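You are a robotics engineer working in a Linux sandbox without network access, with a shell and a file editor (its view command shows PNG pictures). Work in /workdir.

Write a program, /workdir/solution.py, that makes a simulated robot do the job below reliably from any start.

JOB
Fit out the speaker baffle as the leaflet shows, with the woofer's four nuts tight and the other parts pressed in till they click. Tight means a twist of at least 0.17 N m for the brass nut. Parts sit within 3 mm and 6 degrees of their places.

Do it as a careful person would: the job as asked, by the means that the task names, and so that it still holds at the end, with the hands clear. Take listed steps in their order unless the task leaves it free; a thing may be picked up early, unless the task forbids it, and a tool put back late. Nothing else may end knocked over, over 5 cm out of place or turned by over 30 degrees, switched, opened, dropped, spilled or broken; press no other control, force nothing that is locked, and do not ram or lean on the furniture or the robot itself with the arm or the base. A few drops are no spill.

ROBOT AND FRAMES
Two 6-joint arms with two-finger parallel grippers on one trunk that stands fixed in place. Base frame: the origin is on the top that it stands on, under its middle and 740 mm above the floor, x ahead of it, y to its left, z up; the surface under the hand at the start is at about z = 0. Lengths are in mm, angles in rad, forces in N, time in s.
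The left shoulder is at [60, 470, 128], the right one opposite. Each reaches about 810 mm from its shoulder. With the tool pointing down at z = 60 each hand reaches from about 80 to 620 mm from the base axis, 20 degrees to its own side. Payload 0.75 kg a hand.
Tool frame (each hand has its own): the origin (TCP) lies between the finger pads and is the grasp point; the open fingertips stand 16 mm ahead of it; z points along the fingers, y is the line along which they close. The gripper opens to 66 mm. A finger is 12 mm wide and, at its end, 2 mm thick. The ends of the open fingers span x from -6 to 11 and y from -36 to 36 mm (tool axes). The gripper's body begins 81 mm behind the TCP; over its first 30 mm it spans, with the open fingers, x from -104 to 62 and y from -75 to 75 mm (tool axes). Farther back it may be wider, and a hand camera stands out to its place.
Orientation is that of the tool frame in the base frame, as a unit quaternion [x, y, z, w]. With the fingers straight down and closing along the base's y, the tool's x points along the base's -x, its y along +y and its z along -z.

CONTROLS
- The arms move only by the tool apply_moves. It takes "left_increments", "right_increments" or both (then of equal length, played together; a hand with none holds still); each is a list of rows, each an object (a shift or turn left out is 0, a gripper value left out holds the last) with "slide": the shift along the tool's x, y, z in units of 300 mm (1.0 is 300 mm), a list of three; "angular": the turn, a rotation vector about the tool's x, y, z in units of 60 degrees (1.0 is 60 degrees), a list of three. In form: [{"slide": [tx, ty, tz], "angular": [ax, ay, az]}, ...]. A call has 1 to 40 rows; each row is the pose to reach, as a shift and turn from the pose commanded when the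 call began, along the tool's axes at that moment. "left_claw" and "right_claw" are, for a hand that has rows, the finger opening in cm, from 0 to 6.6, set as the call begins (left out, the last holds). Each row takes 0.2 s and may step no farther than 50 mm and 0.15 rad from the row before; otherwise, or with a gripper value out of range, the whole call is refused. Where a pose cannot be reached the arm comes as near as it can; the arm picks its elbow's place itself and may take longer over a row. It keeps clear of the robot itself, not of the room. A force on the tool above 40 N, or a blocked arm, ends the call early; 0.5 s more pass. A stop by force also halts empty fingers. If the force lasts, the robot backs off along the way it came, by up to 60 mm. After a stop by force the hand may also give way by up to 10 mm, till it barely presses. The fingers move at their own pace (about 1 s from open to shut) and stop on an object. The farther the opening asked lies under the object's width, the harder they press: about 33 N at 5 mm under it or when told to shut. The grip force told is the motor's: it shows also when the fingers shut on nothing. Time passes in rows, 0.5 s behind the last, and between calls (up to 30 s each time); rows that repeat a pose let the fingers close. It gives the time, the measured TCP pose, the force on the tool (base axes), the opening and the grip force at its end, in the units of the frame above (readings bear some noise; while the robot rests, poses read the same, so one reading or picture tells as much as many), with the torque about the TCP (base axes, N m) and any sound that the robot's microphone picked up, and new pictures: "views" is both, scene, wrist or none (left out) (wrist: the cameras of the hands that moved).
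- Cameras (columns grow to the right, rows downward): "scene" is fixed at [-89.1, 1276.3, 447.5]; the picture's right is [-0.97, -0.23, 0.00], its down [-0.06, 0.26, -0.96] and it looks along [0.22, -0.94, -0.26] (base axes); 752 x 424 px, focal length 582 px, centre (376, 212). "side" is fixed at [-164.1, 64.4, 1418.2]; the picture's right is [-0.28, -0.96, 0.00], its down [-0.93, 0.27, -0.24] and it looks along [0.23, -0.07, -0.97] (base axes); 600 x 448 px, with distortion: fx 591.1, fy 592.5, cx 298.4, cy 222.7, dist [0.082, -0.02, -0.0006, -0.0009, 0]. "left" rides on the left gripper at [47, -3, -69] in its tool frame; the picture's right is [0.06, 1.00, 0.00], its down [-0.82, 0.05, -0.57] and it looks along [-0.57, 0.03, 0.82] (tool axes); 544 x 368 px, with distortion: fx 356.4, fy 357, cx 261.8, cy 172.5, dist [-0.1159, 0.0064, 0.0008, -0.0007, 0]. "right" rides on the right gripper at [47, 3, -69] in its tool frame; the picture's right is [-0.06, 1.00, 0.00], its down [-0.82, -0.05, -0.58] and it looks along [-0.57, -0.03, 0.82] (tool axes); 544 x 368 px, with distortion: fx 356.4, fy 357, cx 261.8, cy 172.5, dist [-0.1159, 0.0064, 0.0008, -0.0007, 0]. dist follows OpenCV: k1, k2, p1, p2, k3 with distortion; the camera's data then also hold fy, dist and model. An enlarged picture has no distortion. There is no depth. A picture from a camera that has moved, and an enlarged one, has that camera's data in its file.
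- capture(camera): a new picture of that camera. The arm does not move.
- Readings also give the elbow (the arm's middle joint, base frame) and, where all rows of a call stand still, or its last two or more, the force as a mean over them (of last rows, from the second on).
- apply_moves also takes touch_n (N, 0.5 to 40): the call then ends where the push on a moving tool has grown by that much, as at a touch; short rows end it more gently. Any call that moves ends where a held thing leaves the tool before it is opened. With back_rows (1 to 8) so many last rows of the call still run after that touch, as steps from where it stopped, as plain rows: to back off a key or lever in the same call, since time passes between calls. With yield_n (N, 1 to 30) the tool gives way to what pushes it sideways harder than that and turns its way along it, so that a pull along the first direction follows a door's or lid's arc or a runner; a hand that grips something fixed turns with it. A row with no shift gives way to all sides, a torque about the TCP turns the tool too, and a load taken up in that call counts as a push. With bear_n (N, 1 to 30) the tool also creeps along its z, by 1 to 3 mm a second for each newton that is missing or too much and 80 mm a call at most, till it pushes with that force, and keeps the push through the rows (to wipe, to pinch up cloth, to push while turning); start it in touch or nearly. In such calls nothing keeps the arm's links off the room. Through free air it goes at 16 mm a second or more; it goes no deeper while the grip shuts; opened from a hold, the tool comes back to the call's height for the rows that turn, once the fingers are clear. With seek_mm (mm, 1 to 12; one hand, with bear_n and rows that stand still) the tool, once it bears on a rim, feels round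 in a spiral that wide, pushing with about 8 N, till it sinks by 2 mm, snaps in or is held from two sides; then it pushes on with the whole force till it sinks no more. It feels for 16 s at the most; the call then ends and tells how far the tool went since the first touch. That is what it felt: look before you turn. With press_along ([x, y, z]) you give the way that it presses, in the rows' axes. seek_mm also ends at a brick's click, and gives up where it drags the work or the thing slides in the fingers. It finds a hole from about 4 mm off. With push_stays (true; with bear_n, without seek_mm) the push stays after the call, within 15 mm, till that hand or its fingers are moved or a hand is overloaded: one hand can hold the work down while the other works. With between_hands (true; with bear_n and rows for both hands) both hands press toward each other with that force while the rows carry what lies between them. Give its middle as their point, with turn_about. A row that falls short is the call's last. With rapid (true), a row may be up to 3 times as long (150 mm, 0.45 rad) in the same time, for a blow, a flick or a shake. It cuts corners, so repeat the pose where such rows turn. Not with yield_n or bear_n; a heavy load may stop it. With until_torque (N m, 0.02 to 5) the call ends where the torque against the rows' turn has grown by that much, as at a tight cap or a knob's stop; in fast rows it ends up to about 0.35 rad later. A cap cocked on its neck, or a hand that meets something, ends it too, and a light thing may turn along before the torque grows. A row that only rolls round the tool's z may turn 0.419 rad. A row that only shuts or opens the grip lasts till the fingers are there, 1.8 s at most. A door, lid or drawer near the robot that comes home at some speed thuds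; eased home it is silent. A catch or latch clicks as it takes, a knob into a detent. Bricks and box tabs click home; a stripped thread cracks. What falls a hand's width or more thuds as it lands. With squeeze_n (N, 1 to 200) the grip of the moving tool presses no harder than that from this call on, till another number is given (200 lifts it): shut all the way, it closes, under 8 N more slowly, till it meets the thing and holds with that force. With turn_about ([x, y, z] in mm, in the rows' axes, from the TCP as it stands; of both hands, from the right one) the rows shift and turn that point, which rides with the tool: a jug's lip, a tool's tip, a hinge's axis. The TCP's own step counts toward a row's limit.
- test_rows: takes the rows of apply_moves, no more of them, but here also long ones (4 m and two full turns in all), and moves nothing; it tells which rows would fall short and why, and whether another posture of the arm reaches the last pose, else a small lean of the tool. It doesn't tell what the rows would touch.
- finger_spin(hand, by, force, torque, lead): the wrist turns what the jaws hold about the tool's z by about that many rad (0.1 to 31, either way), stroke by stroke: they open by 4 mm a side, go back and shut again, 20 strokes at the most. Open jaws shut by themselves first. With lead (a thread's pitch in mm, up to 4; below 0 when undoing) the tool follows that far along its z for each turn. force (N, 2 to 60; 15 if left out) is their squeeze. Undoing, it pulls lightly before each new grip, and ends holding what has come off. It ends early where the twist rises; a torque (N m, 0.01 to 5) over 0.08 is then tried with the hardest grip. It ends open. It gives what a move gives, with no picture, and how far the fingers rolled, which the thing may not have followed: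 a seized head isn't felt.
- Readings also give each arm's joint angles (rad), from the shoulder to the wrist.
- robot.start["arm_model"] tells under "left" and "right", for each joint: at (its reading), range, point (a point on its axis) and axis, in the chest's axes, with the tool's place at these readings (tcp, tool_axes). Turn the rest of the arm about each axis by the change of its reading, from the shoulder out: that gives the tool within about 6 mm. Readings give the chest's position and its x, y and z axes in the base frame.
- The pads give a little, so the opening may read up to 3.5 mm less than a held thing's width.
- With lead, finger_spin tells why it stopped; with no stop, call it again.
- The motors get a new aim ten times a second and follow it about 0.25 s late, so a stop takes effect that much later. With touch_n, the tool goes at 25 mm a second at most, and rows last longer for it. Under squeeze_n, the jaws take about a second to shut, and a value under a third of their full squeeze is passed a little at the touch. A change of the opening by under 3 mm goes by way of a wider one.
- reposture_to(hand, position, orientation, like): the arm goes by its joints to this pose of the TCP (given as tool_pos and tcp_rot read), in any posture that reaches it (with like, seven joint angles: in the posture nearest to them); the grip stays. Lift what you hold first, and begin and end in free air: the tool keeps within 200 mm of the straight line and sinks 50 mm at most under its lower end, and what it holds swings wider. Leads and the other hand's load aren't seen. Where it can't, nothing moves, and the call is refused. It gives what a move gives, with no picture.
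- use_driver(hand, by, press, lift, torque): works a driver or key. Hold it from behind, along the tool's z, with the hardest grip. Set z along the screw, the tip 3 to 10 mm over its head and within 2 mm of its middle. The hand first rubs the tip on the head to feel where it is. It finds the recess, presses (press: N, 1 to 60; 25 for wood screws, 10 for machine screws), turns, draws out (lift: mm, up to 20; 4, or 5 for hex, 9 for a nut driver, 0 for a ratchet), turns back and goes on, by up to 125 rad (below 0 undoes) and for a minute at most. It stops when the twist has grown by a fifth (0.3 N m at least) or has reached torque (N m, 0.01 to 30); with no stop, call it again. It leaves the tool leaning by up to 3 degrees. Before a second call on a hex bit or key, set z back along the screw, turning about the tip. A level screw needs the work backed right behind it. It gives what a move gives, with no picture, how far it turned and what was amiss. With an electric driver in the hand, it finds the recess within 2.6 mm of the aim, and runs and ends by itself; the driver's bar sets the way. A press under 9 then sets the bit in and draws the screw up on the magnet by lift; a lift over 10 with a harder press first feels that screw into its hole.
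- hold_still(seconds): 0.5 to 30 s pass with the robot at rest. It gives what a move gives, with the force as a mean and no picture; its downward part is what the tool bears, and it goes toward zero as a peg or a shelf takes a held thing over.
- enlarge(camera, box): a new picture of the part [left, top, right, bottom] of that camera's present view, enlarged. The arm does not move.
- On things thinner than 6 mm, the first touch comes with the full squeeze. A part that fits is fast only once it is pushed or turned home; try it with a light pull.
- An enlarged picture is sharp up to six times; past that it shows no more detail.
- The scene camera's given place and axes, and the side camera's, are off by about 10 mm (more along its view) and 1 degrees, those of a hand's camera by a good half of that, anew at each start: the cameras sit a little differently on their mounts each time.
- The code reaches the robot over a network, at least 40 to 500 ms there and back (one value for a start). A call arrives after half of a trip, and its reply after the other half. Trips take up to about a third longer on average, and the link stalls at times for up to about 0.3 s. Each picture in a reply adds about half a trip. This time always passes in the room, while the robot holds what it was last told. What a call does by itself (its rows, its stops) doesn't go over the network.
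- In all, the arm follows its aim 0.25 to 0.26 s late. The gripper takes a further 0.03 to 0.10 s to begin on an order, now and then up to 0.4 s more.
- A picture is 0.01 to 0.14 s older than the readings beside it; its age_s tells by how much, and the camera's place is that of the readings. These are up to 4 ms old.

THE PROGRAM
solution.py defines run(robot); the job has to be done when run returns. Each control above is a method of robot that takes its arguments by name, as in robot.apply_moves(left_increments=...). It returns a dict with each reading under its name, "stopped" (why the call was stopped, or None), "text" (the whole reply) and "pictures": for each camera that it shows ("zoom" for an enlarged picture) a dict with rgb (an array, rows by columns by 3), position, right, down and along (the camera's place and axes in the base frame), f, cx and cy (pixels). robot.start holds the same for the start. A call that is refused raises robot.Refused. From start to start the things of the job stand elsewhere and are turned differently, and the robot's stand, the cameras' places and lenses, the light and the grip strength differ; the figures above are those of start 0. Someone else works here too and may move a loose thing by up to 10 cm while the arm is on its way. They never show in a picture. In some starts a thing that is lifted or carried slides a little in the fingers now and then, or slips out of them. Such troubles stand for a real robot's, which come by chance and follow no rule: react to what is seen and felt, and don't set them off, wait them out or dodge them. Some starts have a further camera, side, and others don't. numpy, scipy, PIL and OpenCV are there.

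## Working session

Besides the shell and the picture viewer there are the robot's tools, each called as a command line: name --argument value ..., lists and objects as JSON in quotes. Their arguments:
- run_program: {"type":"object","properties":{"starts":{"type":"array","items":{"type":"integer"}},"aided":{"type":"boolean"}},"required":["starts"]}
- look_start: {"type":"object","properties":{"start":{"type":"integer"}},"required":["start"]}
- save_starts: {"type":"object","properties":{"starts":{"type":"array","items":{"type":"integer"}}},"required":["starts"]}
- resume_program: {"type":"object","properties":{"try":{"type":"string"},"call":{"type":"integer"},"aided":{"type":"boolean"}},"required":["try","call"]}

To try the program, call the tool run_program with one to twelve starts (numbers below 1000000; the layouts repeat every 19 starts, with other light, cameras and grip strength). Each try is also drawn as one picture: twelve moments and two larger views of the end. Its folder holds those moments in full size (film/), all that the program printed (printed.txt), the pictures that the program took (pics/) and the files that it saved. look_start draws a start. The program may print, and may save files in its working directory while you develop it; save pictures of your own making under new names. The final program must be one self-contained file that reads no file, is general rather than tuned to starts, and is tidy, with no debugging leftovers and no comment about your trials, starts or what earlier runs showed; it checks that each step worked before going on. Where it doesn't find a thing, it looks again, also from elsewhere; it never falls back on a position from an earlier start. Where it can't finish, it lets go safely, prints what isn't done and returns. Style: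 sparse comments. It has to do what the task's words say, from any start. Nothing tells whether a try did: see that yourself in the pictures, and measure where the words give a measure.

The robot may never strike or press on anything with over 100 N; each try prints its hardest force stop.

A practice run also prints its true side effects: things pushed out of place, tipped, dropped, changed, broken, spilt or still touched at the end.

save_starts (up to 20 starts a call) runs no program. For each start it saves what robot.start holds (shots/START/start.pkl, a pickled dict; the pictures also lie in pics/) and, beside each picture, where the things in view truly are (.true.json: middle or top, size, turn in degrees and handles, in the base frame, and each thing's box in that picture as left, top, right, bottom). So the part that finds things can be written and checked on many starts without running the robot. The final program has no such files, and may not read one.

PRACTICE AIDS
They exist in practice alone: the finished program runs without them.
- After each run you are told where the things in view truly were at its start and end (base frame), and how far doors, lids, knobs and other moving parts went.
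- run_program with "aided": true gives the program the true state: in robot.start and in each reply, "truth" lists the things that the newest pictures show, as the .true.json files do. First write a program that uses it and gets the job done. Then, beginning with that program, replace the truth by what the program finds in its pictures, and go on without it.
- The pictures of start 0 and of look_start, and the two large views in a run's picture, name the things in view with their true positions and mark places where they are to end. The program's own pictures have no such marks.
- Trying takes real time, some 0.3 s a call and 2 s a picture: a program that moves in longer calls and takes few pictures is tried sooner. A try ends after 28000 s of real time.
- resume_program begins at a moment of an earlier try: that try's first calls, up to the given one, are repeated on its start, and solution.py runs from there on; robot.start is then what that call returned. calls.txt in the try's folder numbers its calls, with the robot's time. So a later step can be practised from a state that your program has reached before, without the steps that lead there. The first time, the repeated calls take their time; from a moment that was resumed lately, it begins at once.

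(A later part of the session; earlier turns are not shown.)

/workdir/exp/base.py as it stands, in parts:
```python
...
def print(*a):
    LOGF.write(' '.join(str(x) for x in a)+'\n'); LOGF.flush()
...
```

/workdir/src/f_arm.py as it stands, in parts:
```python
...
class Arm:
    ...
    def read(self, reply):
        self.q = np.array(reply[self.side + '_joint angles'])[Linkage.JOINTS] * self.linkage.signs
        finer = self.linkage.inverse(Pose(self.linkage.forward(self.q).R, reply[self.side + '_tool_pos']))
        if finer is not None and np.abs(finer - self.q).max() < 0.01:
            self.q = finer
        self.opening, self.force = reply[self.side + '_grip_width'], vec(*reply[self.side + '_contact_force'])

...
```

```bash
cd /workdir; grep -av crept runs/028_start70/out.txt | grep -av "  turn\|stroke from" | cut -c1-250 | sed -n '82,215p'; cat runs/028_start70/printed.txt | tail -20; cat runs/028_start65/printed.txt | tail -20
```

```text
 recognise brass nut moved [-0.7  0.2 -0.3] foot [ 466.3 -141.2   -0.6] tilt 0.15 0.72 142
  truth T[469, -143, 9] tilt 0 yaw -157 536.10
brass nut right final 2.21 lean 0.00 to [-29.  53.  31.] tilt 0.00 t 536.10
 before grasp [-0.3 -0.1  0.1 -0.   0.  -0. ] 0.63 142 T[469, -143, 9] tilt 0 yaw -157
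 gripped 20.90 of 21.60 [0.5 1.6 0.6] F[1.1 1.9 7.3] Mz -0.04 w 20.9/22 t 542 
 in hand [  1.9   1.5   6.    0.8 -27.9   0.2] [ 4.4  1.5 26. ] 0.21 54 0.00
SETBACK the brass nut does not show in the fingers 550.10 
 DROPPED brass nut [ 359.1 -192.4   95.7]
 recognise brass nut moved [-20.6  -7.    0.7] foot [ 338.1 -191.3   47.7] tilt 107.08 0.51 209
  truth T[370, -162, 44] tilt 164 yaw -87 557.90
 candidates brass nut [(np.float64(1.11), [368.0, -161.0, 41.0], 0)]
SETBACK the brass nut is not where it was 575.70 
 recognise brass nut moved [-1.6  1.  -0.1] foot [ 364.5 -160.3   32.8] tilt 12.14 0.47 143
  truth T[370, -162, 44] tilt 164 yaw -87 581.80
brass nut right final 3.64 lean 12.00 to [-29.  53.  31.] tilt 0.00 t 581.80
 before grasp [ 0.5 -0.2 -2.1 -0.   0.   0.1] 0.51 138 T[370, -162, 44] tilt 164 yaw -87
 gripped 21.20 of 21.60 [-0.3  0.4  0.6] F[ 0.6 -0.2  3.1] Mz -0.04 w 21.2/22 t 590 
 in hand [ 2.4  0.1 -7.5 -0.3 10.7  0.1] [ 7.3  0.1 13.4] 0.45 115 21.20
 carrier [-1.5 -1.4 -1.3] yaw -87.67 z 9.48 0.62 244 0.73 66
 in hand [ -2.9   0.    2.   -0.3 -22.9   0.1] [ 4.3  0.1 15.4] 0.46 96 21.20
 carrier [-0.8 -0.7  0.7] yaw -87.56 z 10.14 0.62 145 0.62 62
 hover [-1.1 -1.6 21.1] [-17.   14.8  -0.2] F[ 3.5  3.9 -0.2] Mz 0.03 w 21.2/22 t 598 
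  sought [ 5.7  5.7 -0.5] F[-0.2 -1.   1. ] Mz -0.02 w 20.7/22 t 613 the right tool went since the first touch: [2.2, 1.9, -7.5] | stopped in row 5 (right hand): it sank and bears again, or is held from two sides;=
 carrier [ 0.5  1.4 -1. ] yaw -87.51 z 9.11 0.61 160 0.86 51
 review [0.7 0.3 2.7] tilt 0.11 0.23 142 T[373, -189, 47] tilt 130 yaw -41 T[309, -228, 29] tilt 0 yaw -88
SETBACK the brass nut is not in its place 617.80 
 recognise brass nut moved [-16.7  -3.2  -3.3] foot [ 341.1 -189.8   46.9] tilt 100.74 0.49 206
  truth T[373, -189, 47] tilt 130 yaw -41 622.90
 candidates brass nut [(np.float64(0.36), [370.0, -188.0, 39.0], 0)]
SETBACK the brass nut is not where it was 639.80 
 recognise brass nut moved [-0.  -0.5 -1.2] foot [343.6 155.9   8.7] tilt 0.08 0.81 142
  truth T[347, 155, 18] tilt 0 yaw -33 651.90
brass nut left relay 2.30 lean 0.00 to [227.8 -19.3   9. ] tilt 0.00 t 651.90
 before grasp [ 0.3 -0.3 -0.1 -0.1 -0.1  0. ] 0.82 141 T[347, 155, 18] tilt 0 yaw -33
 gripped 20.60 of 21.60 [ 0.9  0.3 -0.2] F[ 1.1 -0.7  7.5] Mz 0.02 w 20.6/22 t 658 
 in hand [-0.5  0.1 -0.2 -0.1 -0.7 -0. ] [ 2.1  0.1 20.8] 0.78 88 20.60
 set down [1.1 0.8 0. ] F[-0.1  0.   7.9] Mz -0.01 w 20.6/22 t 665 
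 recognise brass nut moved [-0.   1.7 -0.2] foot [228.8 -16.8   8.8] tilt 0.17 0.77 143
  truth T[231, -18, 18] tilt 0 yaw 7 678.90
brass nut right final 1.54 lean 0.00 to [-29.  53.  31.] tilt 0.00 t 678.90
 before grasp [-0.2 -0.1 -0.1  0.1 -0.   0. ] 0.79 142 T[231, -18, 18] tilt 0 yaw 7
 gripped 20.80 of 21.60 [ 0.9 -1.4 -0.5] F[0.6 0.8 0.7] Mz 0.01 w 20.8/22 t 687 
 in hand [ 0.3 -0.  -1.1  0.3  1.3 -0. ] [ 3.4 -0.  20.1] 0.75 94 20.80
 carrier [ 0.5 -0.6  0.4] yaw -87.35 z 9.49 0.63 228 0.85 82
 in hand [-0.1 -0.  -0.   0.  -0.5 -0. ] [ 3.3 -0.  20.1] 0.74 93 20.80
 carrier [-0.1 -0.1  0.1] yaw -87.20 z 9.57 0.65 154 0.82 63
 hover [-1.2  1.1 21.5] [ 0.   0.2 -1. ] F[0.1 0.3 1.7] Mz -0.01 w 20.8/22 t 694 
 carrier [-0.1  0.6 -0.6] yaw -87.32 z 9.00 0.65 201 0.86 57
 review [0.3 0.4 0.7] tilt 0.08 0.80 142 T[360, -197, 49] tilt 0 yaw -19 T[309, -228, 29] tilt 0 yaw -88
 carrier [-0.5  0.1  0.9] yaw -87.39 z 9.87 0.67 148 0.85 56
 review [0.5 0.7 0.4] tilt 0.07 0.72 141 T[360, -197, 49] tilt 0 yaw -19 T[309, -228, 29] tilt 0 yaw -88
 screw right -2.80 2.80 711.10
 carrier [-0.3 -2.  -0.7] yaw -88.02 z 9.19 0.78 149 0.86 64
 review [ 0.6 -0.  -4.1] tilt 0.25 0.65 142 T[359, -199, 44] tilt 0 yaw -31 T[307, -229, 29] tilt 0 yaw -88
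  tighten 38.91 [-0.5 -1.2  0.6] q5 2.44 F[-0.4  1.6  0. ] Mz 0.12 w 21.0/22 t 796 
 carrier [-0.4 -0.3  0. ] yaw -87.99 z 9.21 0.72 286 0.77 133
 review [ 0.2  0.1 -3.8] tilt 0.16 0.76 142 T[359, -199, 44] tilt 0 yaw -36 T[307, -229, 29] tilt 0 yaw -88
  tighten 40.23 [ 2.8 -3.   2.1] q5 -1.68 F[ 1.  -4.   0.3] Mz 0.13 w 20.2/22 t 817 
 carrier [ 0.1 -0.1  0.3] yaw -87.77 z 9.48 0.72 298 0.76 137
 review [ 0.3  0.1 -3.9] tilt 0.12 0.79 142 T[359, -199, 44] tilt 0 yaw -37 T[307, -229, 29] tilt 0 yaw -88
  tighten 41.56 [-8.9  6.9 -1. ] q5 -1.65 F[0.1 7.6 0.1] Mz 0.26 w 19.1/22 t 839 
 carrier [-0.5 -1.2  0.2] yaw -87.74 z 9.68 0.74 301 0.74 140
 review [ 0.5 -0.1 -4.3] tilt 0.15 0.75 143 T[359, -200, 44] tilt 0 yaw -41 T[307, -231, 29] tilt 0 yaw -89
  tighten 42.67 [-2.3  0.7  0. ] q5 -1.90 F[-1.  -1.1 -0.3] Mz -0.08 w 20.9/22 t 856 stopped in row 15 (right hand): the torque grew by the amount asked;=
 carrier [ 0.1 -0.4  0.1] yaw -87.97 z 9.77 0.74 216 0.82 89
 review [ 0.3 -0.  -4.2] tilt 0.07 0.85 142 T[359, -200, 44] tilt 0 yaw -41 T[307, -231, 29] tilt 0 yaw -89
  tighten 43.39 [-2.  3.  0.] q5 -1.38 F[-0.5 -1.   1.1] Mz -0.09 w 20.6/22 t 864 stopped in row 21 (right hand): the torque grew by the amount asked;=
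DONE brass nut clicks 0 866.40
 recognise brass nut moved [ 0.6 -0.2 -1.1] foot [112.9 167.2   0.3] tilt 0.22 0.77 142
  truth T[117, 169, 9] tilt 0 yaw -40 876.10
brass nut left relay 1.62 lean 0.00 to [147.7   0.3   0. ] tilt 0.00 t 876.10
 before grasp [ 0.2  0.   0.4 -0.1  0.  -0. ] 0.67 141 T[117, 169, 9] tilt 0 yaw -40
 gripped 20.50 of 21.60 [ 1.  -1.3  0.8] F[-2.1  2.   5.1] Mz 0.00 w 20.5/22 t 882 
SETBACK the left hand was stopped 884.40 stopped in row 2 (left hand): the held thing left the tool;=
 DROPPED brass nut [113.7 165.3  32.5]
 recognise brass nut moved [-4.5  0.8  0.2] foot [109.2 166.1   0.2] tilt 0.12 0.76 142
  truth T[113, 168, 9] tilt 0 yaw -41 891.00
brass nut left relay 1.60 lean 0.00 to [147.7   0.3   0. ] tilt 0.00 t 891.00
 before grasp [ 0.3 -0.   0.4 -0.  -0.   0. ] 0.64 140 T[113, 168, 9] tilt 0 yaw -41
 gripped 20.80 of 21.60 [ 1.  -1.7  1.6] F[ 0.3 -0.6  7.8] Mz 0.04 w 20.8/22 t 897 
 in hand [-0.4  0.   0.3 -0.  -0.3  0. ] [-0.2  0.  19.4] 0.77 89 20.80
 set down [ 0.5 -0.7 -0. ] F[ 0.1  0.9 10.9] Mz 0.00 w 20.8/22 t 903 
 recognise brass nut moved [-0.3  2.   0.2] foot [147.9   1.7   0.2] tilt 0.28 0.77 143
  truth T[151, 1, 9] tilt 0 yaw -32 917.80
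brass nut right final 1.41 lean 0.00 to [-29. -53.  31.] tilt 0.00 t 917.80
 before grasp [ 0.1 -0.1  0.2  0.1  0.   0. ] 0.81 141 T[151, 1, 9] tilt 0 yaw -32
 gripped 20.50 of 21.60 [0.4 0.3 1.2] F[ 1.5  6.8 -0.5] Mz 0.02 w 20.5/22 t 925 
SETBACK the right hand was stopped 927.90 stopped in row 8 (right hand): the held thing left the tool;=
 DROPPED brass nut [166.2 -22.  143. ]
 recognise brass nut moved [-6.4 11.1  2.1] foot [160.   -2.4  10.6] tilt 90.02 0.16 177
  truth T[250, -97, 44] tilt 0 yaw -36 934.30
 candidates brass nut [(np.float64(0.87), [207.0, -146.0, 41.0], 89), (np.float64(0.79), [199.0, -176.0, 44.0], 92)]
SETBACK the brass nut is not where it was 958.20 
 recognise brass nut moved [  8.   17.6 -33.4] foot [ 204.6 -150.1   10.8] tilt 90.00 0.00 0
  truth T[250, -97, 44] tilt 0 yaw -36 976.60
 candidates brass nut [(np.float64(1.11), [376.0, -175.0, 41.0], 0), (np.float64(0.98), [209.0, -348.0, 44.0], 91)]
SETBACK the brass nut is not where it was 993.70 
 recognise brass nut moved [  5.5  11.5 -30.7] foot [ 204.6 -134.4    6.5] tilt 61.99 0.72 95
  truth T[250, -97, 44] tilt 0 yaw -36 1000.10
 recognise brass nut moved [-2.8 12.1 39.9] foot [ 200.8 -122.5   50.9] tilt 93.40 0.43 205
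  truth T[250, -97, 44] tilt 0 yaw -36 1005.80
 candidates brass nut [(np.float64(0.93), [207.0, -148.0, 40.0], 88), (np.float64(0.88), [209.0, -251.0, 37.0], 88), (np.float64(0.83), [271.0, -91.0, 41.0], 91)]
SETBACK the brass nut is not where it was 1027.70 
 recognise brass nut moved [  3.5 -14.2  13.3] foot [ 203.4 -162.2   57.8] tilt 123.29 0.42 218
  truth T[250, -97, 44] tilt 0 yaw -36 1042.00
 candidates brass nut [(np.float64(0.86), [211.0, -216.0, 37.0], 89), (np.float64(0.84), [206.0, -110.0, 42.0], 87), (np.float64(0.75), [212.0, -252.0, 43.0], 89)]
SETBACK the brass nut is not where it was 1058.30 
 recognise brass nut moved [-14.2   3.2   0.7] foot [ 189.5 -213.3   32.9] tilt 56.45 0.43 210
  truth T[250, -97, 44] tilt 0 yaw -36 1065.40
 candidates brass nut [(np.float64(0.82), [209.0, -367.0, 41.0], 90), (np.float64(0.67), [209.0, -145.0, 34.0], 88)]
SETBACK the brass nut is not where it was 1079.60 
 recognise brass nut moved [ 0.8  0.4 -0.2] foot [ 376.7 -174.4   49.7] tilt 179.89 0.74 195
  truth T[379, -175, 42] tilt 180 yaw -54 1088.80
brass nut right relay 12.55 lean 128.00 to [115.5 -95.6  10.8] tilt 90.00 t 1088.80
 before grasp [-1.8  1.2  0.3 -0.   0.  -0. ] 0.63 185 T[379, -175, 42] tilt 180 yaw -54
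 gripped 21.30 of 21.60 [-0.1 -0.5 -0.4] F[7.  3.9 0.6] Mz 0.08 w 21.3/22 t 1101 
 in hand [ 0.4 -0.  -0.7 -0.3  2.1  0.4] [-1.7 -0.   5. ] 0.64 183 21.30
 set down [1.6 0.3 0.6] F[3.  3.5 9.9] Mz 0.06 w 21.3/22 t 1111 
 recognise brass nut moved [ 3.9 -4.4 -0.2] foot [120.8 -99.5  11.2] tilt 89.95 0.71 171
  truth T[116, -105, 11] tilt 90 yaw -57 1117.90
brass nut right relay 5.42 lean 40.00 to [ 128.2 -119.7    0. ] tilt 0.00 t 1117.90
 before grasp [ 0.1  1.4  1.1 -0.1  0.1  0.9] 0.67 139 T[116, -105, 11] tilt 90 yaw -57
 gripped 20.90 of 21.60 [ 1.3 -1.7 -0.7] F[-0.6 -0.5 -0.4] Mz -0.11 w 20.9/22 t 1128 
 in hand [ 0.9 -0.  -0.3  0.1  3.3  0.1] [-3.3 -0.  18.8] 0.88 83 20.90
 set down [-0.8  0.1  0.3] F[-0.1  5.   8.6] Mz 0.02 w 20.9/22 t 1141 
 recognise brass nut moved [0.2 0.9 0. ] foot [ 127.7 -118.7    0.4] tilt 0.32 0.80 143
  truth T[130, -119, 9] tilt 0 yaw 92 1149.80
brass nut right final 1.25 lean 0.00 to [-29. -53.  31.] tilt 0.00 t 1149.80
 before grasp [-0.2 -0.   0.3  0.1  0.   0. ] 0.83 142 T[130, -119, 9] tilt 0 yaw 92
 gripped 20.80 of 21.60 [ 0.2 -0.5  0.6] F[ 0.2 -1.5  4.1] Mz 0.01 w 20.8/22 t 1155 
 in hand [ 0.2  0.1 -0.3 -0.2  0.6  0. ] [ 2.6  0.1 19.8] 0.82 93 20.80
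 carrier [0.1 0.7 0.8] yaw -88.40 z 10.52 0.75 302 0.78 161
 in hand [-0.4  0.1  0.5 -0.2 -0.4  0. ] [ 2.2  0.1 20.3] 0.82 92 20.80
 carrier [-0.9 -0.2  0.8] yaw -88.21 z 11.35 0.77 211 0.75 112
Stopped, because the fingers missed the brass nut.
Not done: brass nut, port tube, tweeter, crossover board, large coil, small coil, resistor, small capacitor, large capacitor.
Stopped, because the brass nut has moved.
Not done: brass nut, port tube, tweeter, crossover board, large coil, small coil, resistor, small capacitor, large capacitor.
```

```bash
cd /workdir; grep -a "DROPPED" runs/*/out.txt | cut -c1-140; echo; python3 - <<'E'
import pickle,glob,numpy as np,os
for d in sorted(glob.glob('runs/02[0-9]_*')+glob.glob('runs/01[0-9]_*')):
    f=d+'/out.txt'
    if not os.path.exists(f): continue
    t=open(f,errors='ignore').read()
    print(d[5:], 'picks',t.count(' gripped '),'drops',t.count('DROPPED'),'left',t.count('left the tool'), end=' | ')
E
```

```text
runs/012_start20/out.txt: DROPPED brass nut [370.5 275.5 113.3]
runs/012_start31/out.txt: DROPPED large coil [ 291.6 -461.    55. ]
runs/015_start20/out.txt: DROPPED large coil [ 376.4 -189.7  100.5]
runs/024_start40/out.txt: DROPPED brass nut [192.6 102.8 142.7]
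runs/024_start45/out.txt: DROPPED brass nut [312.4 313.2  50.6]
runs/024_start53/out.txt: DROPPED brass nut [229.8 -20.2  21.3]
runs/024_start53/out.txt: DROPPED crossover board [ 309.2 -351.3   88.2]
runs/028_start65/out.txt: DROPPED brass nut [369.7 527.4 131.4]
runs/028_start70/out.txt: DROPPED brass nut [ 359.1 -192.4   95.7]
runs/028_start70/out.txt: DROPPED brass nut [113.7 165.3  32.5]
runs/028_start70/out.txt: DROPPED brass nut [166.2 -22.  143. ]
runs/028_start72/out.txt: DROPPED small coil [ 308.8 -452.3   94.5]
runs/028_start75/out.txt: DROPPED brass nut [100.4 661.8  94.4]

010_start0 picks 0 drops 0 left 0 | 010_start1 picks 0 drops 0 left 0 | 010_start10 picks 0 drops 0 left 0 | 010_start11 picks 0 drops 0 left 0 | 010_start14 picks 0 drops 0 left 0 | 010_start15 picks 0 drops 0 left 0 | 010_start16 picks 0 drops 0 left 0 | 010_start18 picks 0 drops 0 left 0 | 010_start2 picks 0 drops 0 left 0 | 010_start5 picks 0 drops 0 left 0 | 010_start7 picks 0 drops 0 left 0 | 010_start9 picks 0 drops 0 left 0 | 011_start20 picks 0 drops 0 left 0 | 011_start21 picks 0 drops 0 left 0 | 011_start22 picks 0 drops 0 left 0 | 011_start24 picks 0 drops 0 left 0 | 011_start26 picks 0 drops 0 left 0 | 011_start28 picks 0 drops 0 left 0 | 011_start29 picks 0 drops 0 left 0 | 011_start31 picks 0 drops 0 left 0 | 011_start33 picks 0 drops 0 left 0 | 011_start34 picks 0 drops 0 left 0 | 011_start35 picks 0 drops 0 left 0 | 011_start36 picks 0 drops 0 left 0 | 012_start20 picks 19 drops 1 left 1 | 012_start21 picks 10 drops 0 left 0 | 012_start22 picks 14 drops 0 left 0 | 012_start24 picks 17 drops 0 left 0 | 012_start26 picks 7 drops 0 left 0 | 012_start29 picks 22 drops 0 left 0 | 012_start31 picks 17 drops 1 left 1 | 012_start33 picks 13 drops 0 left 0 | 012_start34 picks 10 drops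 0 left 0 | 012_start35 picks 15 drops 0 left 0 | 013_start20 picks 0 drops 0 left 0 | 014_start20 picks 7 drops 0 left 0 | 015_start20 picks 2 drops 1 left 1 | 016_start0 picks 0 drops 0 left 0 | 016_start3 picks 0 drops 0 left 0 | 017_start0 picks 0 drops 0 left 0 | 017_start3 picks 0 drops 0 left 0 | 018_start0 picks 0 drops 0 left 0 | 018_start3 picks 0 drops 0 left 0 | 019_start0 picks 0 drops 0 left 0 | 019_start3 picks 0 drops 0 left 0 | 020_start0 picks 1 drops 0 left 0 | 020_start25 picks 1 drops 0 left 0 | 020_start3 picks 1 drops 0 left 0 | 021_start0 picks 1 drops 0 left 0 | 021_start22 picks 1 drops 0 left 0 | 021_start25 picks 0 drops 0 left 0 | 021_start3 picks 1 drops 0 left 0 | 022_start6 picks 0 drops 0 left 0 | 023_start6 picks 0 drops 0 left 0 | 024_start39 picks 17 drops 0 left 0 | 024_start40 picks 13 drops 1 left 1 | 024_start43 picks 16 drops 0 left 0 | 024_start44 picks 14 drops 0 left 0 | 024_start45 picks 16 drops 1 left 1 | 024_start48 picks 16 drops 0 left 0 | 024_start50 picks 15 drops 0 left 0 | 024_start53 picks 10 drops 2 left 2 | 024_start54 picks 14 drops 0 left 0 | 024_start55 picks 20 drops 0 left 0 | 025_start44 picks 0 drops 0 left 0 | 026_start40 picks 2 drops 0 left 0 | 026_start44 picks 7 drops 0 left 0 | 026_start45 picks 6 drops 0 left 0 | 026_start50 picks 6 drops 0 left 0 | 026_start54 picks 7 drops 0 left 0 | 026_start55 picks 41 drops 0 left 0 | 027_start40 picks 10 drops 0 left 0 | 027_start44 picks 7 drops 0 left 0 | 027_start45 picks 6 drops 0 left 0 | 027_start50 picks 7 drops 0 left 0 | 027_start55 picks 8 drops 0 left 0 | 028_start57 picks 14 drops 0 left 0 | 028_start60 picks 5 drops 0 left 1 | 028_start61 picks 15 drops 0 left 0 | 028_start65 picks 7 drops 1 left 1 | 028_start66 picks 18 drops 0 left 0 | 028_start68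 picks 14 drops 0 left 0 | 028_start70 picks 15 drops 3 left 2 | 028_start71 picks 16 drops 0 left 0 | 028_start72 picks 18 drops 1 left 1 | 028_start75 picks 17 drops 1 left 1 | 
```

```bash
cd /workdir; ls runs/028_start65 | grep -v "^o_"; cat runs/028_start65/*.json 2>/dev/null | head -50
```

```text
calls.txt
film
film.png
log.pkl
out.txt
pics
printed.txt
solution.py
views.pkl
```

```bash
cd /workdir; grep -a -B6 -A8 "left the tool" runs/028_start60/out.txt | grep -av crept | cut -c1-220; for r in 024_start45 024_start53 024_start40 028_start75 028_start72 012_start20 012_start31; do echo == $r; grep -av crept runs/$r/out.txt | grep -a -B3 -A7 DROPPED | cut -c1-200; done
```

```text
 review [-1.3 -1.  -5.4] tilt 0.72 0.61 142 T[216, 320, 44] tilt 0 yaw -85 T[266, 184, 29] tilt 0 yaw -91
  stroke from [0.2 1.  1.7] q5 -2.78 F[-1.   0.5 -2.4] Mz -0.01 w 29.4/0 t 387 
  tighten 47.11 [-2.5 -5.9  3.8] q5 -1.86 F[-0.4 -0.5  0.4] Mz 0.01 w 0.1/16 t 396 stopped in row 25 (left hand): the held thing left the tool;=
SETBACK the nut is not between the fingers 396.90 
 carrier [ 4.3  6.2 -1.3] yaw -92.37 z 10.89 0.73 320 0.94 118
 review [ 0.  -0.1 -4.7] tilt 0.03 0.67 141 T[221, 324, 44] tilt 0 yaw -86 T[268, 187, 29] tilt 0 yaw -92
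 screw left -2.80 2.80 407.30
== 024_start45
 gripped 21.00 of 21.60 [-0.6 -0.8  0.2] F[ 2.4 -3.1  3.8] Mz 0.05 w 21.0/34 t 706 
 in hand [ 0.8 -0.2 -9.9  0.  14.  -0.1] [-1.  -0.2 -5.1] 0.56 74 13.10
SETBACK the left hand was stopped 715.60 stopped in row 1 (left hand): the held thing left the tool;=
 DROPPED brass nut [312.4 313.2  50.6]
 recognise brass nut moved [-1.2  6.1  2.8] foot [313.4 311.   20.3] tilt 89.72 0.70 199
  truth T[309, 320, 20] tilt 90 yaw 16 724.00
brass nut left relay 6.38 lean 50.00 to [310.5 299.3   9. ] tilt 0.00 t 724.00
 before grasp [ 0.8 -0.1 -0.2 -0.1 -0.  -0.3] 0.70 142 T[309, 320, 20] tilt 90 yaw 16
 gripped 20.40 of 21.60 [-0.9  1.3 -0.6] F[-4.4  0.7  1. ] Mz 0.01 w 20.4/34 t 734 
 in hand [-0.3 -0.2  0.3 -0.3  0.2 -0.4] [-4.7 -0.2 17. ] 0.76 87 20.40
 set down [1.5 1.3 0.4] F[ 0.  -1.4  3. ] Mz 0.08 w 20.4/33 t 744 
== 024_start53
 gripped 20.90 of 21.60 [-0.1 -1.   0.1] F[-0.3 -0.2  5.5] Mz -0.01 w 20.9/20 t 1057 
 in hand [ -1.   -0.1  11.6   0.2 -10.8   0. ] [ 0.3 -0.1 32.3] 0.51 76 0.10
SETBACK the left hand was stopped 1063.50 stopped in row 1 (left hand): the held thing left the tool;=
 DROPPED brass nut [229.8 -20.2  21.3]
 recognise brass nut moved [-0.1  0.7 -0.4] foot [229.7 -19.5   8.6] tilt 0.26 0.75 143
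  truth T[231, -19, 18] tilt 0 yaw 61 1081.10
brass nut right final 1.69 lean 0.00 to [-135.   53.   31.] tilt 0.00 t 1081.10
 before grasp [-0.   0.  -0.7  0.1 -0.  -0. ] 0.72 142 T[231, -19, 18] tilt 0 yaw 61
 gripped 21.00 of 21.60 [-0.6  1.  -0.9] F[-0.1  1.   7.1] Mz 0.01 w 21.0/20 t 1091 
 in hand [-0.3 -0.3 10.6  0.2 -1.1  0. ] [ 1.1 -0.3 32.2] 0.75 101 20.70
 carrier [ 0.3 -0.2 -1.1] yaw -89.99 z 8.45 0.75 158 0.75 87
--
 before grasp [ 0.6 -0.4  0.8  0.   0.1 -0. ] 0.82 301 T[342, -440, 22] tilt 0 yaw -90
 gripped 53.40 of 54 [-0.5 -0.4  1.6] F[1.6 1.6 6. ] Mz 0.02 w 53.4/20 t 1392 
SETBACK the right hand was stopped 1396.40 stopped in row 9 (right hand): the held thing left the tool;=
 DROPPED crossover board [ 309.2 -351.3   88.2]
 recognise crossover board moved [ 15.2 -12.6 -24.3] foot [ 324.4 -363.9    9. ] tilt 0.14 0.39 72
  truth T[325, -417, 22] tilt 0 yaw -92 1401.50
 candidates crossover board [(np.float64(1.25), [320.0, -420.0, 23.0], 0)]
SETBACK the crossover board is not where it was 1418.30 
 recognise crossover board moved [0.2 0.1 0.1] foot [ 320.5 -419.7    9.7] tilt 0.33 0.86 455
  truth T[325, -417, 22] tilt 0 yaw -92 1438.50
SETBACK there is no way to grasp the crossover board 1438.50 
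== 024_start40
 before grasp [ 0.1 -0.3 -0.4 -0.2 -0.1 -0. ] 0.70 137 T[84, 348, 9] tilt 0 yaw 20
 gripped 21.00 of 21.60 [ 0.4 -1.9 -0.4] F[ 1.  -0.1  2.2] Mz 0.01 w 21.0/20 t 698 
SETBACK the left hand was stopped 702.60 heard: thud | stopped in row 15 (left hand): the held thing left the tool;=
 DROPPED brass nut [192.6 102.8 142.7]
 recognise brass nut moved [-0.1 13.6  2.7] foot [196.3 116.3  36.7] tilt 26.87 0.19 114
  truth T[212, 175, 44] tilt 0 yaw 55 712.20
 candidates brass nut [(np.float64(1.72), [127.0, 232.0, 9.0], 0), (np.float64(1.01), [183.0, 134.0, 40.0], 91), (np.float64(0.79), [295.0, 189.0, 37.0], 90)]
SETBACK the brass nut is not where it was 737.10 
 recognise brass nut moved [ 0.1 -0.4 -0.1] foot [126.8 231.9   0.4] tilt 0.10 0.81 143
  truth T[122, 234, 9] tilt 0 yaw 47 752.90
brass nut left final 1.29 lean 0.00 to [-29. -53.  31.] tilt 0.00 t 752.90
== 028_start75
 before grasp [ 0.1  0.1 -0.5  0.  -0.   0. ] 0.69 142 T[48, 644, 9] tilt 0 yaw 10
 gripped 20.70 of 21.60 [-1.4 -0.1  0.5] F[ 0.4 -0.2  6.2] Mz -0.02 w 20.7/27 t 843 
SETBACK the left hand was stopped 846.90 stopped in row 7 (left hand): the held thing left the tool;=
 DROPPED brass nut [100.4 661.8  94.4]
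 recognise brass nut moved [-19.1 -13.7   2.3] foot [ 72.8 647.5  10.9] tilt 90.11 0.07 175
  truth T[62, 645, 9] tilt 0 yaw 23 854.50
 candidates brass nut [(np.float64(1.78), [64.0, 648.0, 8.0], 0)]
SETBACK the brass nut is not where it was 869.90 
 recognise brass nut moved [-0.1  1.3 -0.9] foot [ 64.1 648.9  -1.1] tilt 0.08 0.58 142
  truth T[62, 645, 9] tilt 0 yaw 23 881.10
brass nut left final 1.40 lean 0.00 to [-135.   53.   31.] tilt 0.00 t 881.10
== 028_start72
 before grasp [ 0.4 -0.  -0.4  0.2 -0.3  0. ] 0.75 196 T[278, -504, 18] tilt 0 yaw -90
 gripped 28.60 of 30 [ 0.   0.6 -0.1] F[ 1.3 -0.6  7.3] Mz 0.00 w 28.6/33 t 1019 
SETBACK the right hand was stopped 1022.60 stopped in row 8 (right hand): the held thing left the tool;=
 DROPPED small coil [ 308.8 -452.3   94.5]
 recognise small coil moved [20.4 16.1  5.9] foot [ 320.2 -436.9   24. ] tilt 90.01 0.04 236
  truth T[278, -512, 18] tilt 0 yaw -85 1028.60
 candidates small coil [(np.float64(1.78), [273.0, -514.0, 19.0], 0), (np.float64(1.36), [268.0, -374.0, 49.0], 90)]
SETBACK the small coil is not where it was 1043.50 
 recognise small coil moved [-0.1 -0.1 -0.1] foot [ 272.5 -514.2    9.7] tilt 0.06 0.77 210
  truth T[278, -512, 18] tilt 0 yaw -85 1052.50
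small coil right final 1.64 lean 0.00 to [ 0.  17.9 11. ] tilt 0.00 t 1052.50
== 012_start20
 before grasp [ 0.2 -0.3  0.1 -0.  -0.  -0. ] 0.69 141 T[288, 390, 18] tilt 0 yaw -157
 gripped 20.40 of 21.60 [-0.7 -0.2 -0.2] F[ 0.5 -1.1  9.4] Mz -0.01 w 20.4/29 t 439 
SETBACK the left hand was stopped 442.80 stopped in row 9 (left hand): the held thing left the tool;=
 DROPPED brass nut [370.5 275.5 113.3]
 recognise brass nut moved [14.3  3.2 -0.2] foot [384.8 278.7   8.9] tilt 0.02 0.04 143
  truth T[333, 346, 20] tilt 90 yaw 150 450.10
 candidates brass nut [(np.float64(1.31), [336.0, 350.0, 21.0], 90), (np.float64(1.09), [268.0, 166.0, 42.0], 0), (np.float64(0.9), [338.0, 192.0, 37.0], 88)]
SETBACK the brass nut is not where it was 465.30 
 recognise brass nut moved [ 0.8 -0.1 -0. ] foot [340.7 357.2  20.6] tilt 89.79 0.72 177
  truth T[333, 346, 20] tilt 90 yaw 150 476.20
brass nut left relay 5.02 lean 40.00 to [312.  333.2   9. ] tilt 0.00 t 476.20
== 012_start31
 before grasp [-0.2  0.1 -0.2  0.  -0.  -0. ] 0.86 265 T[292, -460, 20] tilt 0 yaw -90
 gripped 41.00 of 42 [ 0.1 -0.6  0.4] F[0.1 1.  7.6] Mz 0.02 w 41.0/21 t 1503 
SETBACK the right hand was stopped 1505.80 stopped in row 3 (right hand): the held thing left the tool;=
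 DROPPED large coil [ 291.6 -461.    55. ]
 recognise large coil moved [-4.  -1.   0.5] foot [ 287.6 -462.     9.6] tilt 0.42 0.83 272
  truth T[290, -461, 20] tilt 0 yaw -96 1515.10
large coil right final 1.68 lean 0.00 to [ 0.  63.5 11. ] tilt 0.00 t 1515.10
 before grasp [ 0.2  0.1 -0.3  0.1 -0.1 -0. ] 0.86 268 T[290, -461, 20] tilt 0 yaw -96
 gripped 41.50 of 42 [-0.3  0.8  0.1] F[1.5 1.1 9.9] Mz 0.04 w 41.5/21 t 1524 
 in hand [-0.2  0.3  0.2  0.2  0.1 -0. ] [ 2.2  0.3 19.8] 0.80 227 41.50
 carrier [ 0.1  0.3 -0.3] yaw -90.88 z 8.97 0.71 259 0.74 46
```

```bash
cd /workdir; grep -a "SETBACK" runs/028_start{57,61,66,68,71,72,75}/out.txt | cut -c1-200; cat tmp/off.py; cat tmp/h1.py | head -40
```

```text
runs/028_start61/out.txt:SETBACK the baffle is not where it was 954.30 
runs/028_start66/out.txt:SETBACK the brass nut is not in its place 266.80 
runs/028_start66/out.txt:SETBACK the baffle is not where it was 283.50 
runs/028_start66/out.txt:SETBACK the brass nut is not where it was 321.00 
runs/028_start66/out.txt:SETBACK the baffle is not where it was 1129.20 
runs/028_start71/out.txt:SETBACK the fingers missed the resistor 1116.70 
runs/028_start71/out.txt:SETBACK there is no way to grasp the resistor 1127.80 
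runs/028_start71/out.txt:SETBACK there is no way to grasp the resistor 1148.00 
runs/028_start71/out.txt:SETBACK the fingers missed the resistor 1175.70 
runs/028_start71/out.txt:SETBACK the resistor is not where it was 1260.00 
runs/028_start71/out.txt:SETBACK there is no way to grasp the resistor 1285.20 
runs/028_start71/out.txt:SETBACK the resistor is not where it was 1315.80 
runs/028_start71/out.txt:SETBACK there is no way to grasp the resistor 1328.20 
runs/028_start71/out.txt:SETBACK there is no way to grasp the resistor 1348.50 
runs/028_start71/out.txt:SETBACK the resistor is not where it was 1387.40 
runs/028_start71/out.txt:SETBACK the resistor is not where it was 1422.60 
runs/028_start72/out.txt:SETBACK the right hand was stopped 1022.60 stopped in row 8 (right hand): the held thing left the tool;=
runs/028_start72/out.txt:SETBACK the small coil is not where it was 1043.50 
runs/028_start75/out.txt:SETBACK the left hand was stopped 846.90 stopped in row 7 (left hand): the held thing left the tool;=
runs/028_start75/out.txt:SETBACK the brass nut is not where it was 869.90 
import pickle,glob,sys,os,time
os.chdir('/tmp'); exec(''.join(open(f).read() for f in sorted(glob.glob('/workdir/src/*.py')))); np.set_printoptions(precision=1,suppress=True,linewidth=200)
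def log(*a): print(*[('%.2f'%x if isinstance(x,float) else x) for x in a])
def trace(*a): pass
def truth(*a): return ''
def draw(view, items, name):
    im = view.rgb[:, :, ::-1].astype(np.uint8).copy(); m = view.blind > 0; im[m] = im[m] // 2 + np.uint8([50, 0, 50])
    for k, (pieces, pose, others) in enumerate(items):
        for x, y in view.edges(pieces, pose, others)[1]: cv2.circle(im, (int(x * 8), int(y * 8)), 7, [(0, 0, 255), (0, 255, 0), (255, 0, 255), (255, 255, 0)][k % 4], -1, cv2.LINE_AA, 3)
    DRAWN.append(cv2.resize(im,(544,368)))
DRAWN=[]
def show():
    ims=DRAWN[:]
    while len(ims)%3 and len(ims)>3: ims.append(ims[0]*0)
    cv2.imwrite('/workdir/tmp/v.png',np.vstack([np.hstack(ims[i:i+3]) for i in range(0,len(ims),3)]))
def decode(p): return dict(p,rgb=cv2.imdecode(p['rgb'],1))
class Past:
    def __init__(s,d):
        d='/workdir/runs/'+d; s.L=pickle.load(open(d+'/log.pkl','rb')); s.V=pickle.load(open(d+'/views.pkl','rb')); S=s.S=next(v for v in s.V if 'survey' in v)
        s.start=dict(s.L[0][2],pictures={c:decode(p) for c,p in s.L[0][2]['pictures'].items()}); s.Refused=Exception
        s.job=j=Job(s); s.arms={a.side:a for a in j.hands.arms}
        for a in j.hands.arms: a.errors=S['errors'][a.side]
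        j.bench.baffle=Thing(BAFFLE,Pose(*S['baffle'])); j.bench.lay_board(Pose(*S['board']))
    def view(s,i):
        v=[v for v in s.V if v.get('i')==i][-1]; a=s.arms[v['side']]; a.q=v['q']; a.opening=v['opening']; a.errors=v['errors']
        return a,a.view(decode(list(s.L[i][2]['pictures'].values())[0]))
exec(open('/workdir/tmp/off.py').read())
P=Past('026_start40'); arm,view=P.view(106); kind=LARGE_COIL; tool=arm.tool
held=Pose(np.diag([-1.,1,-1]),(2.6,0,19.6)); trust=trust_of((2, 0.7, 2), (1, 3, 1), tool.R)
t=time.time(); R=[]
for x,z,turn in itertools.product((-10,-5,0,5,10),(-4,0,4,8,12,16),(-36,-24,-12,0,12,24,36)):
    slid=tool@Pose(spin(EY*turn*DEG),(x,0,z))@held
    f=view.fit(kind.alone,slid,(14,8,5,4),trust); R.append((f.share,x,z,turn,f))
print(time.time()-t); R.sort(key=lambda r:-r[0])
for r in R[:12]: print(round(r[0],2),r[1:4],(tool.inv()@r[4].pose).minus(held)*(1,1,1,57,57,57),r[4].count)
for r in R[:1]+R[5:6]: draw(view,[(kind.alone,r[4].pose,())],'')
show()
```

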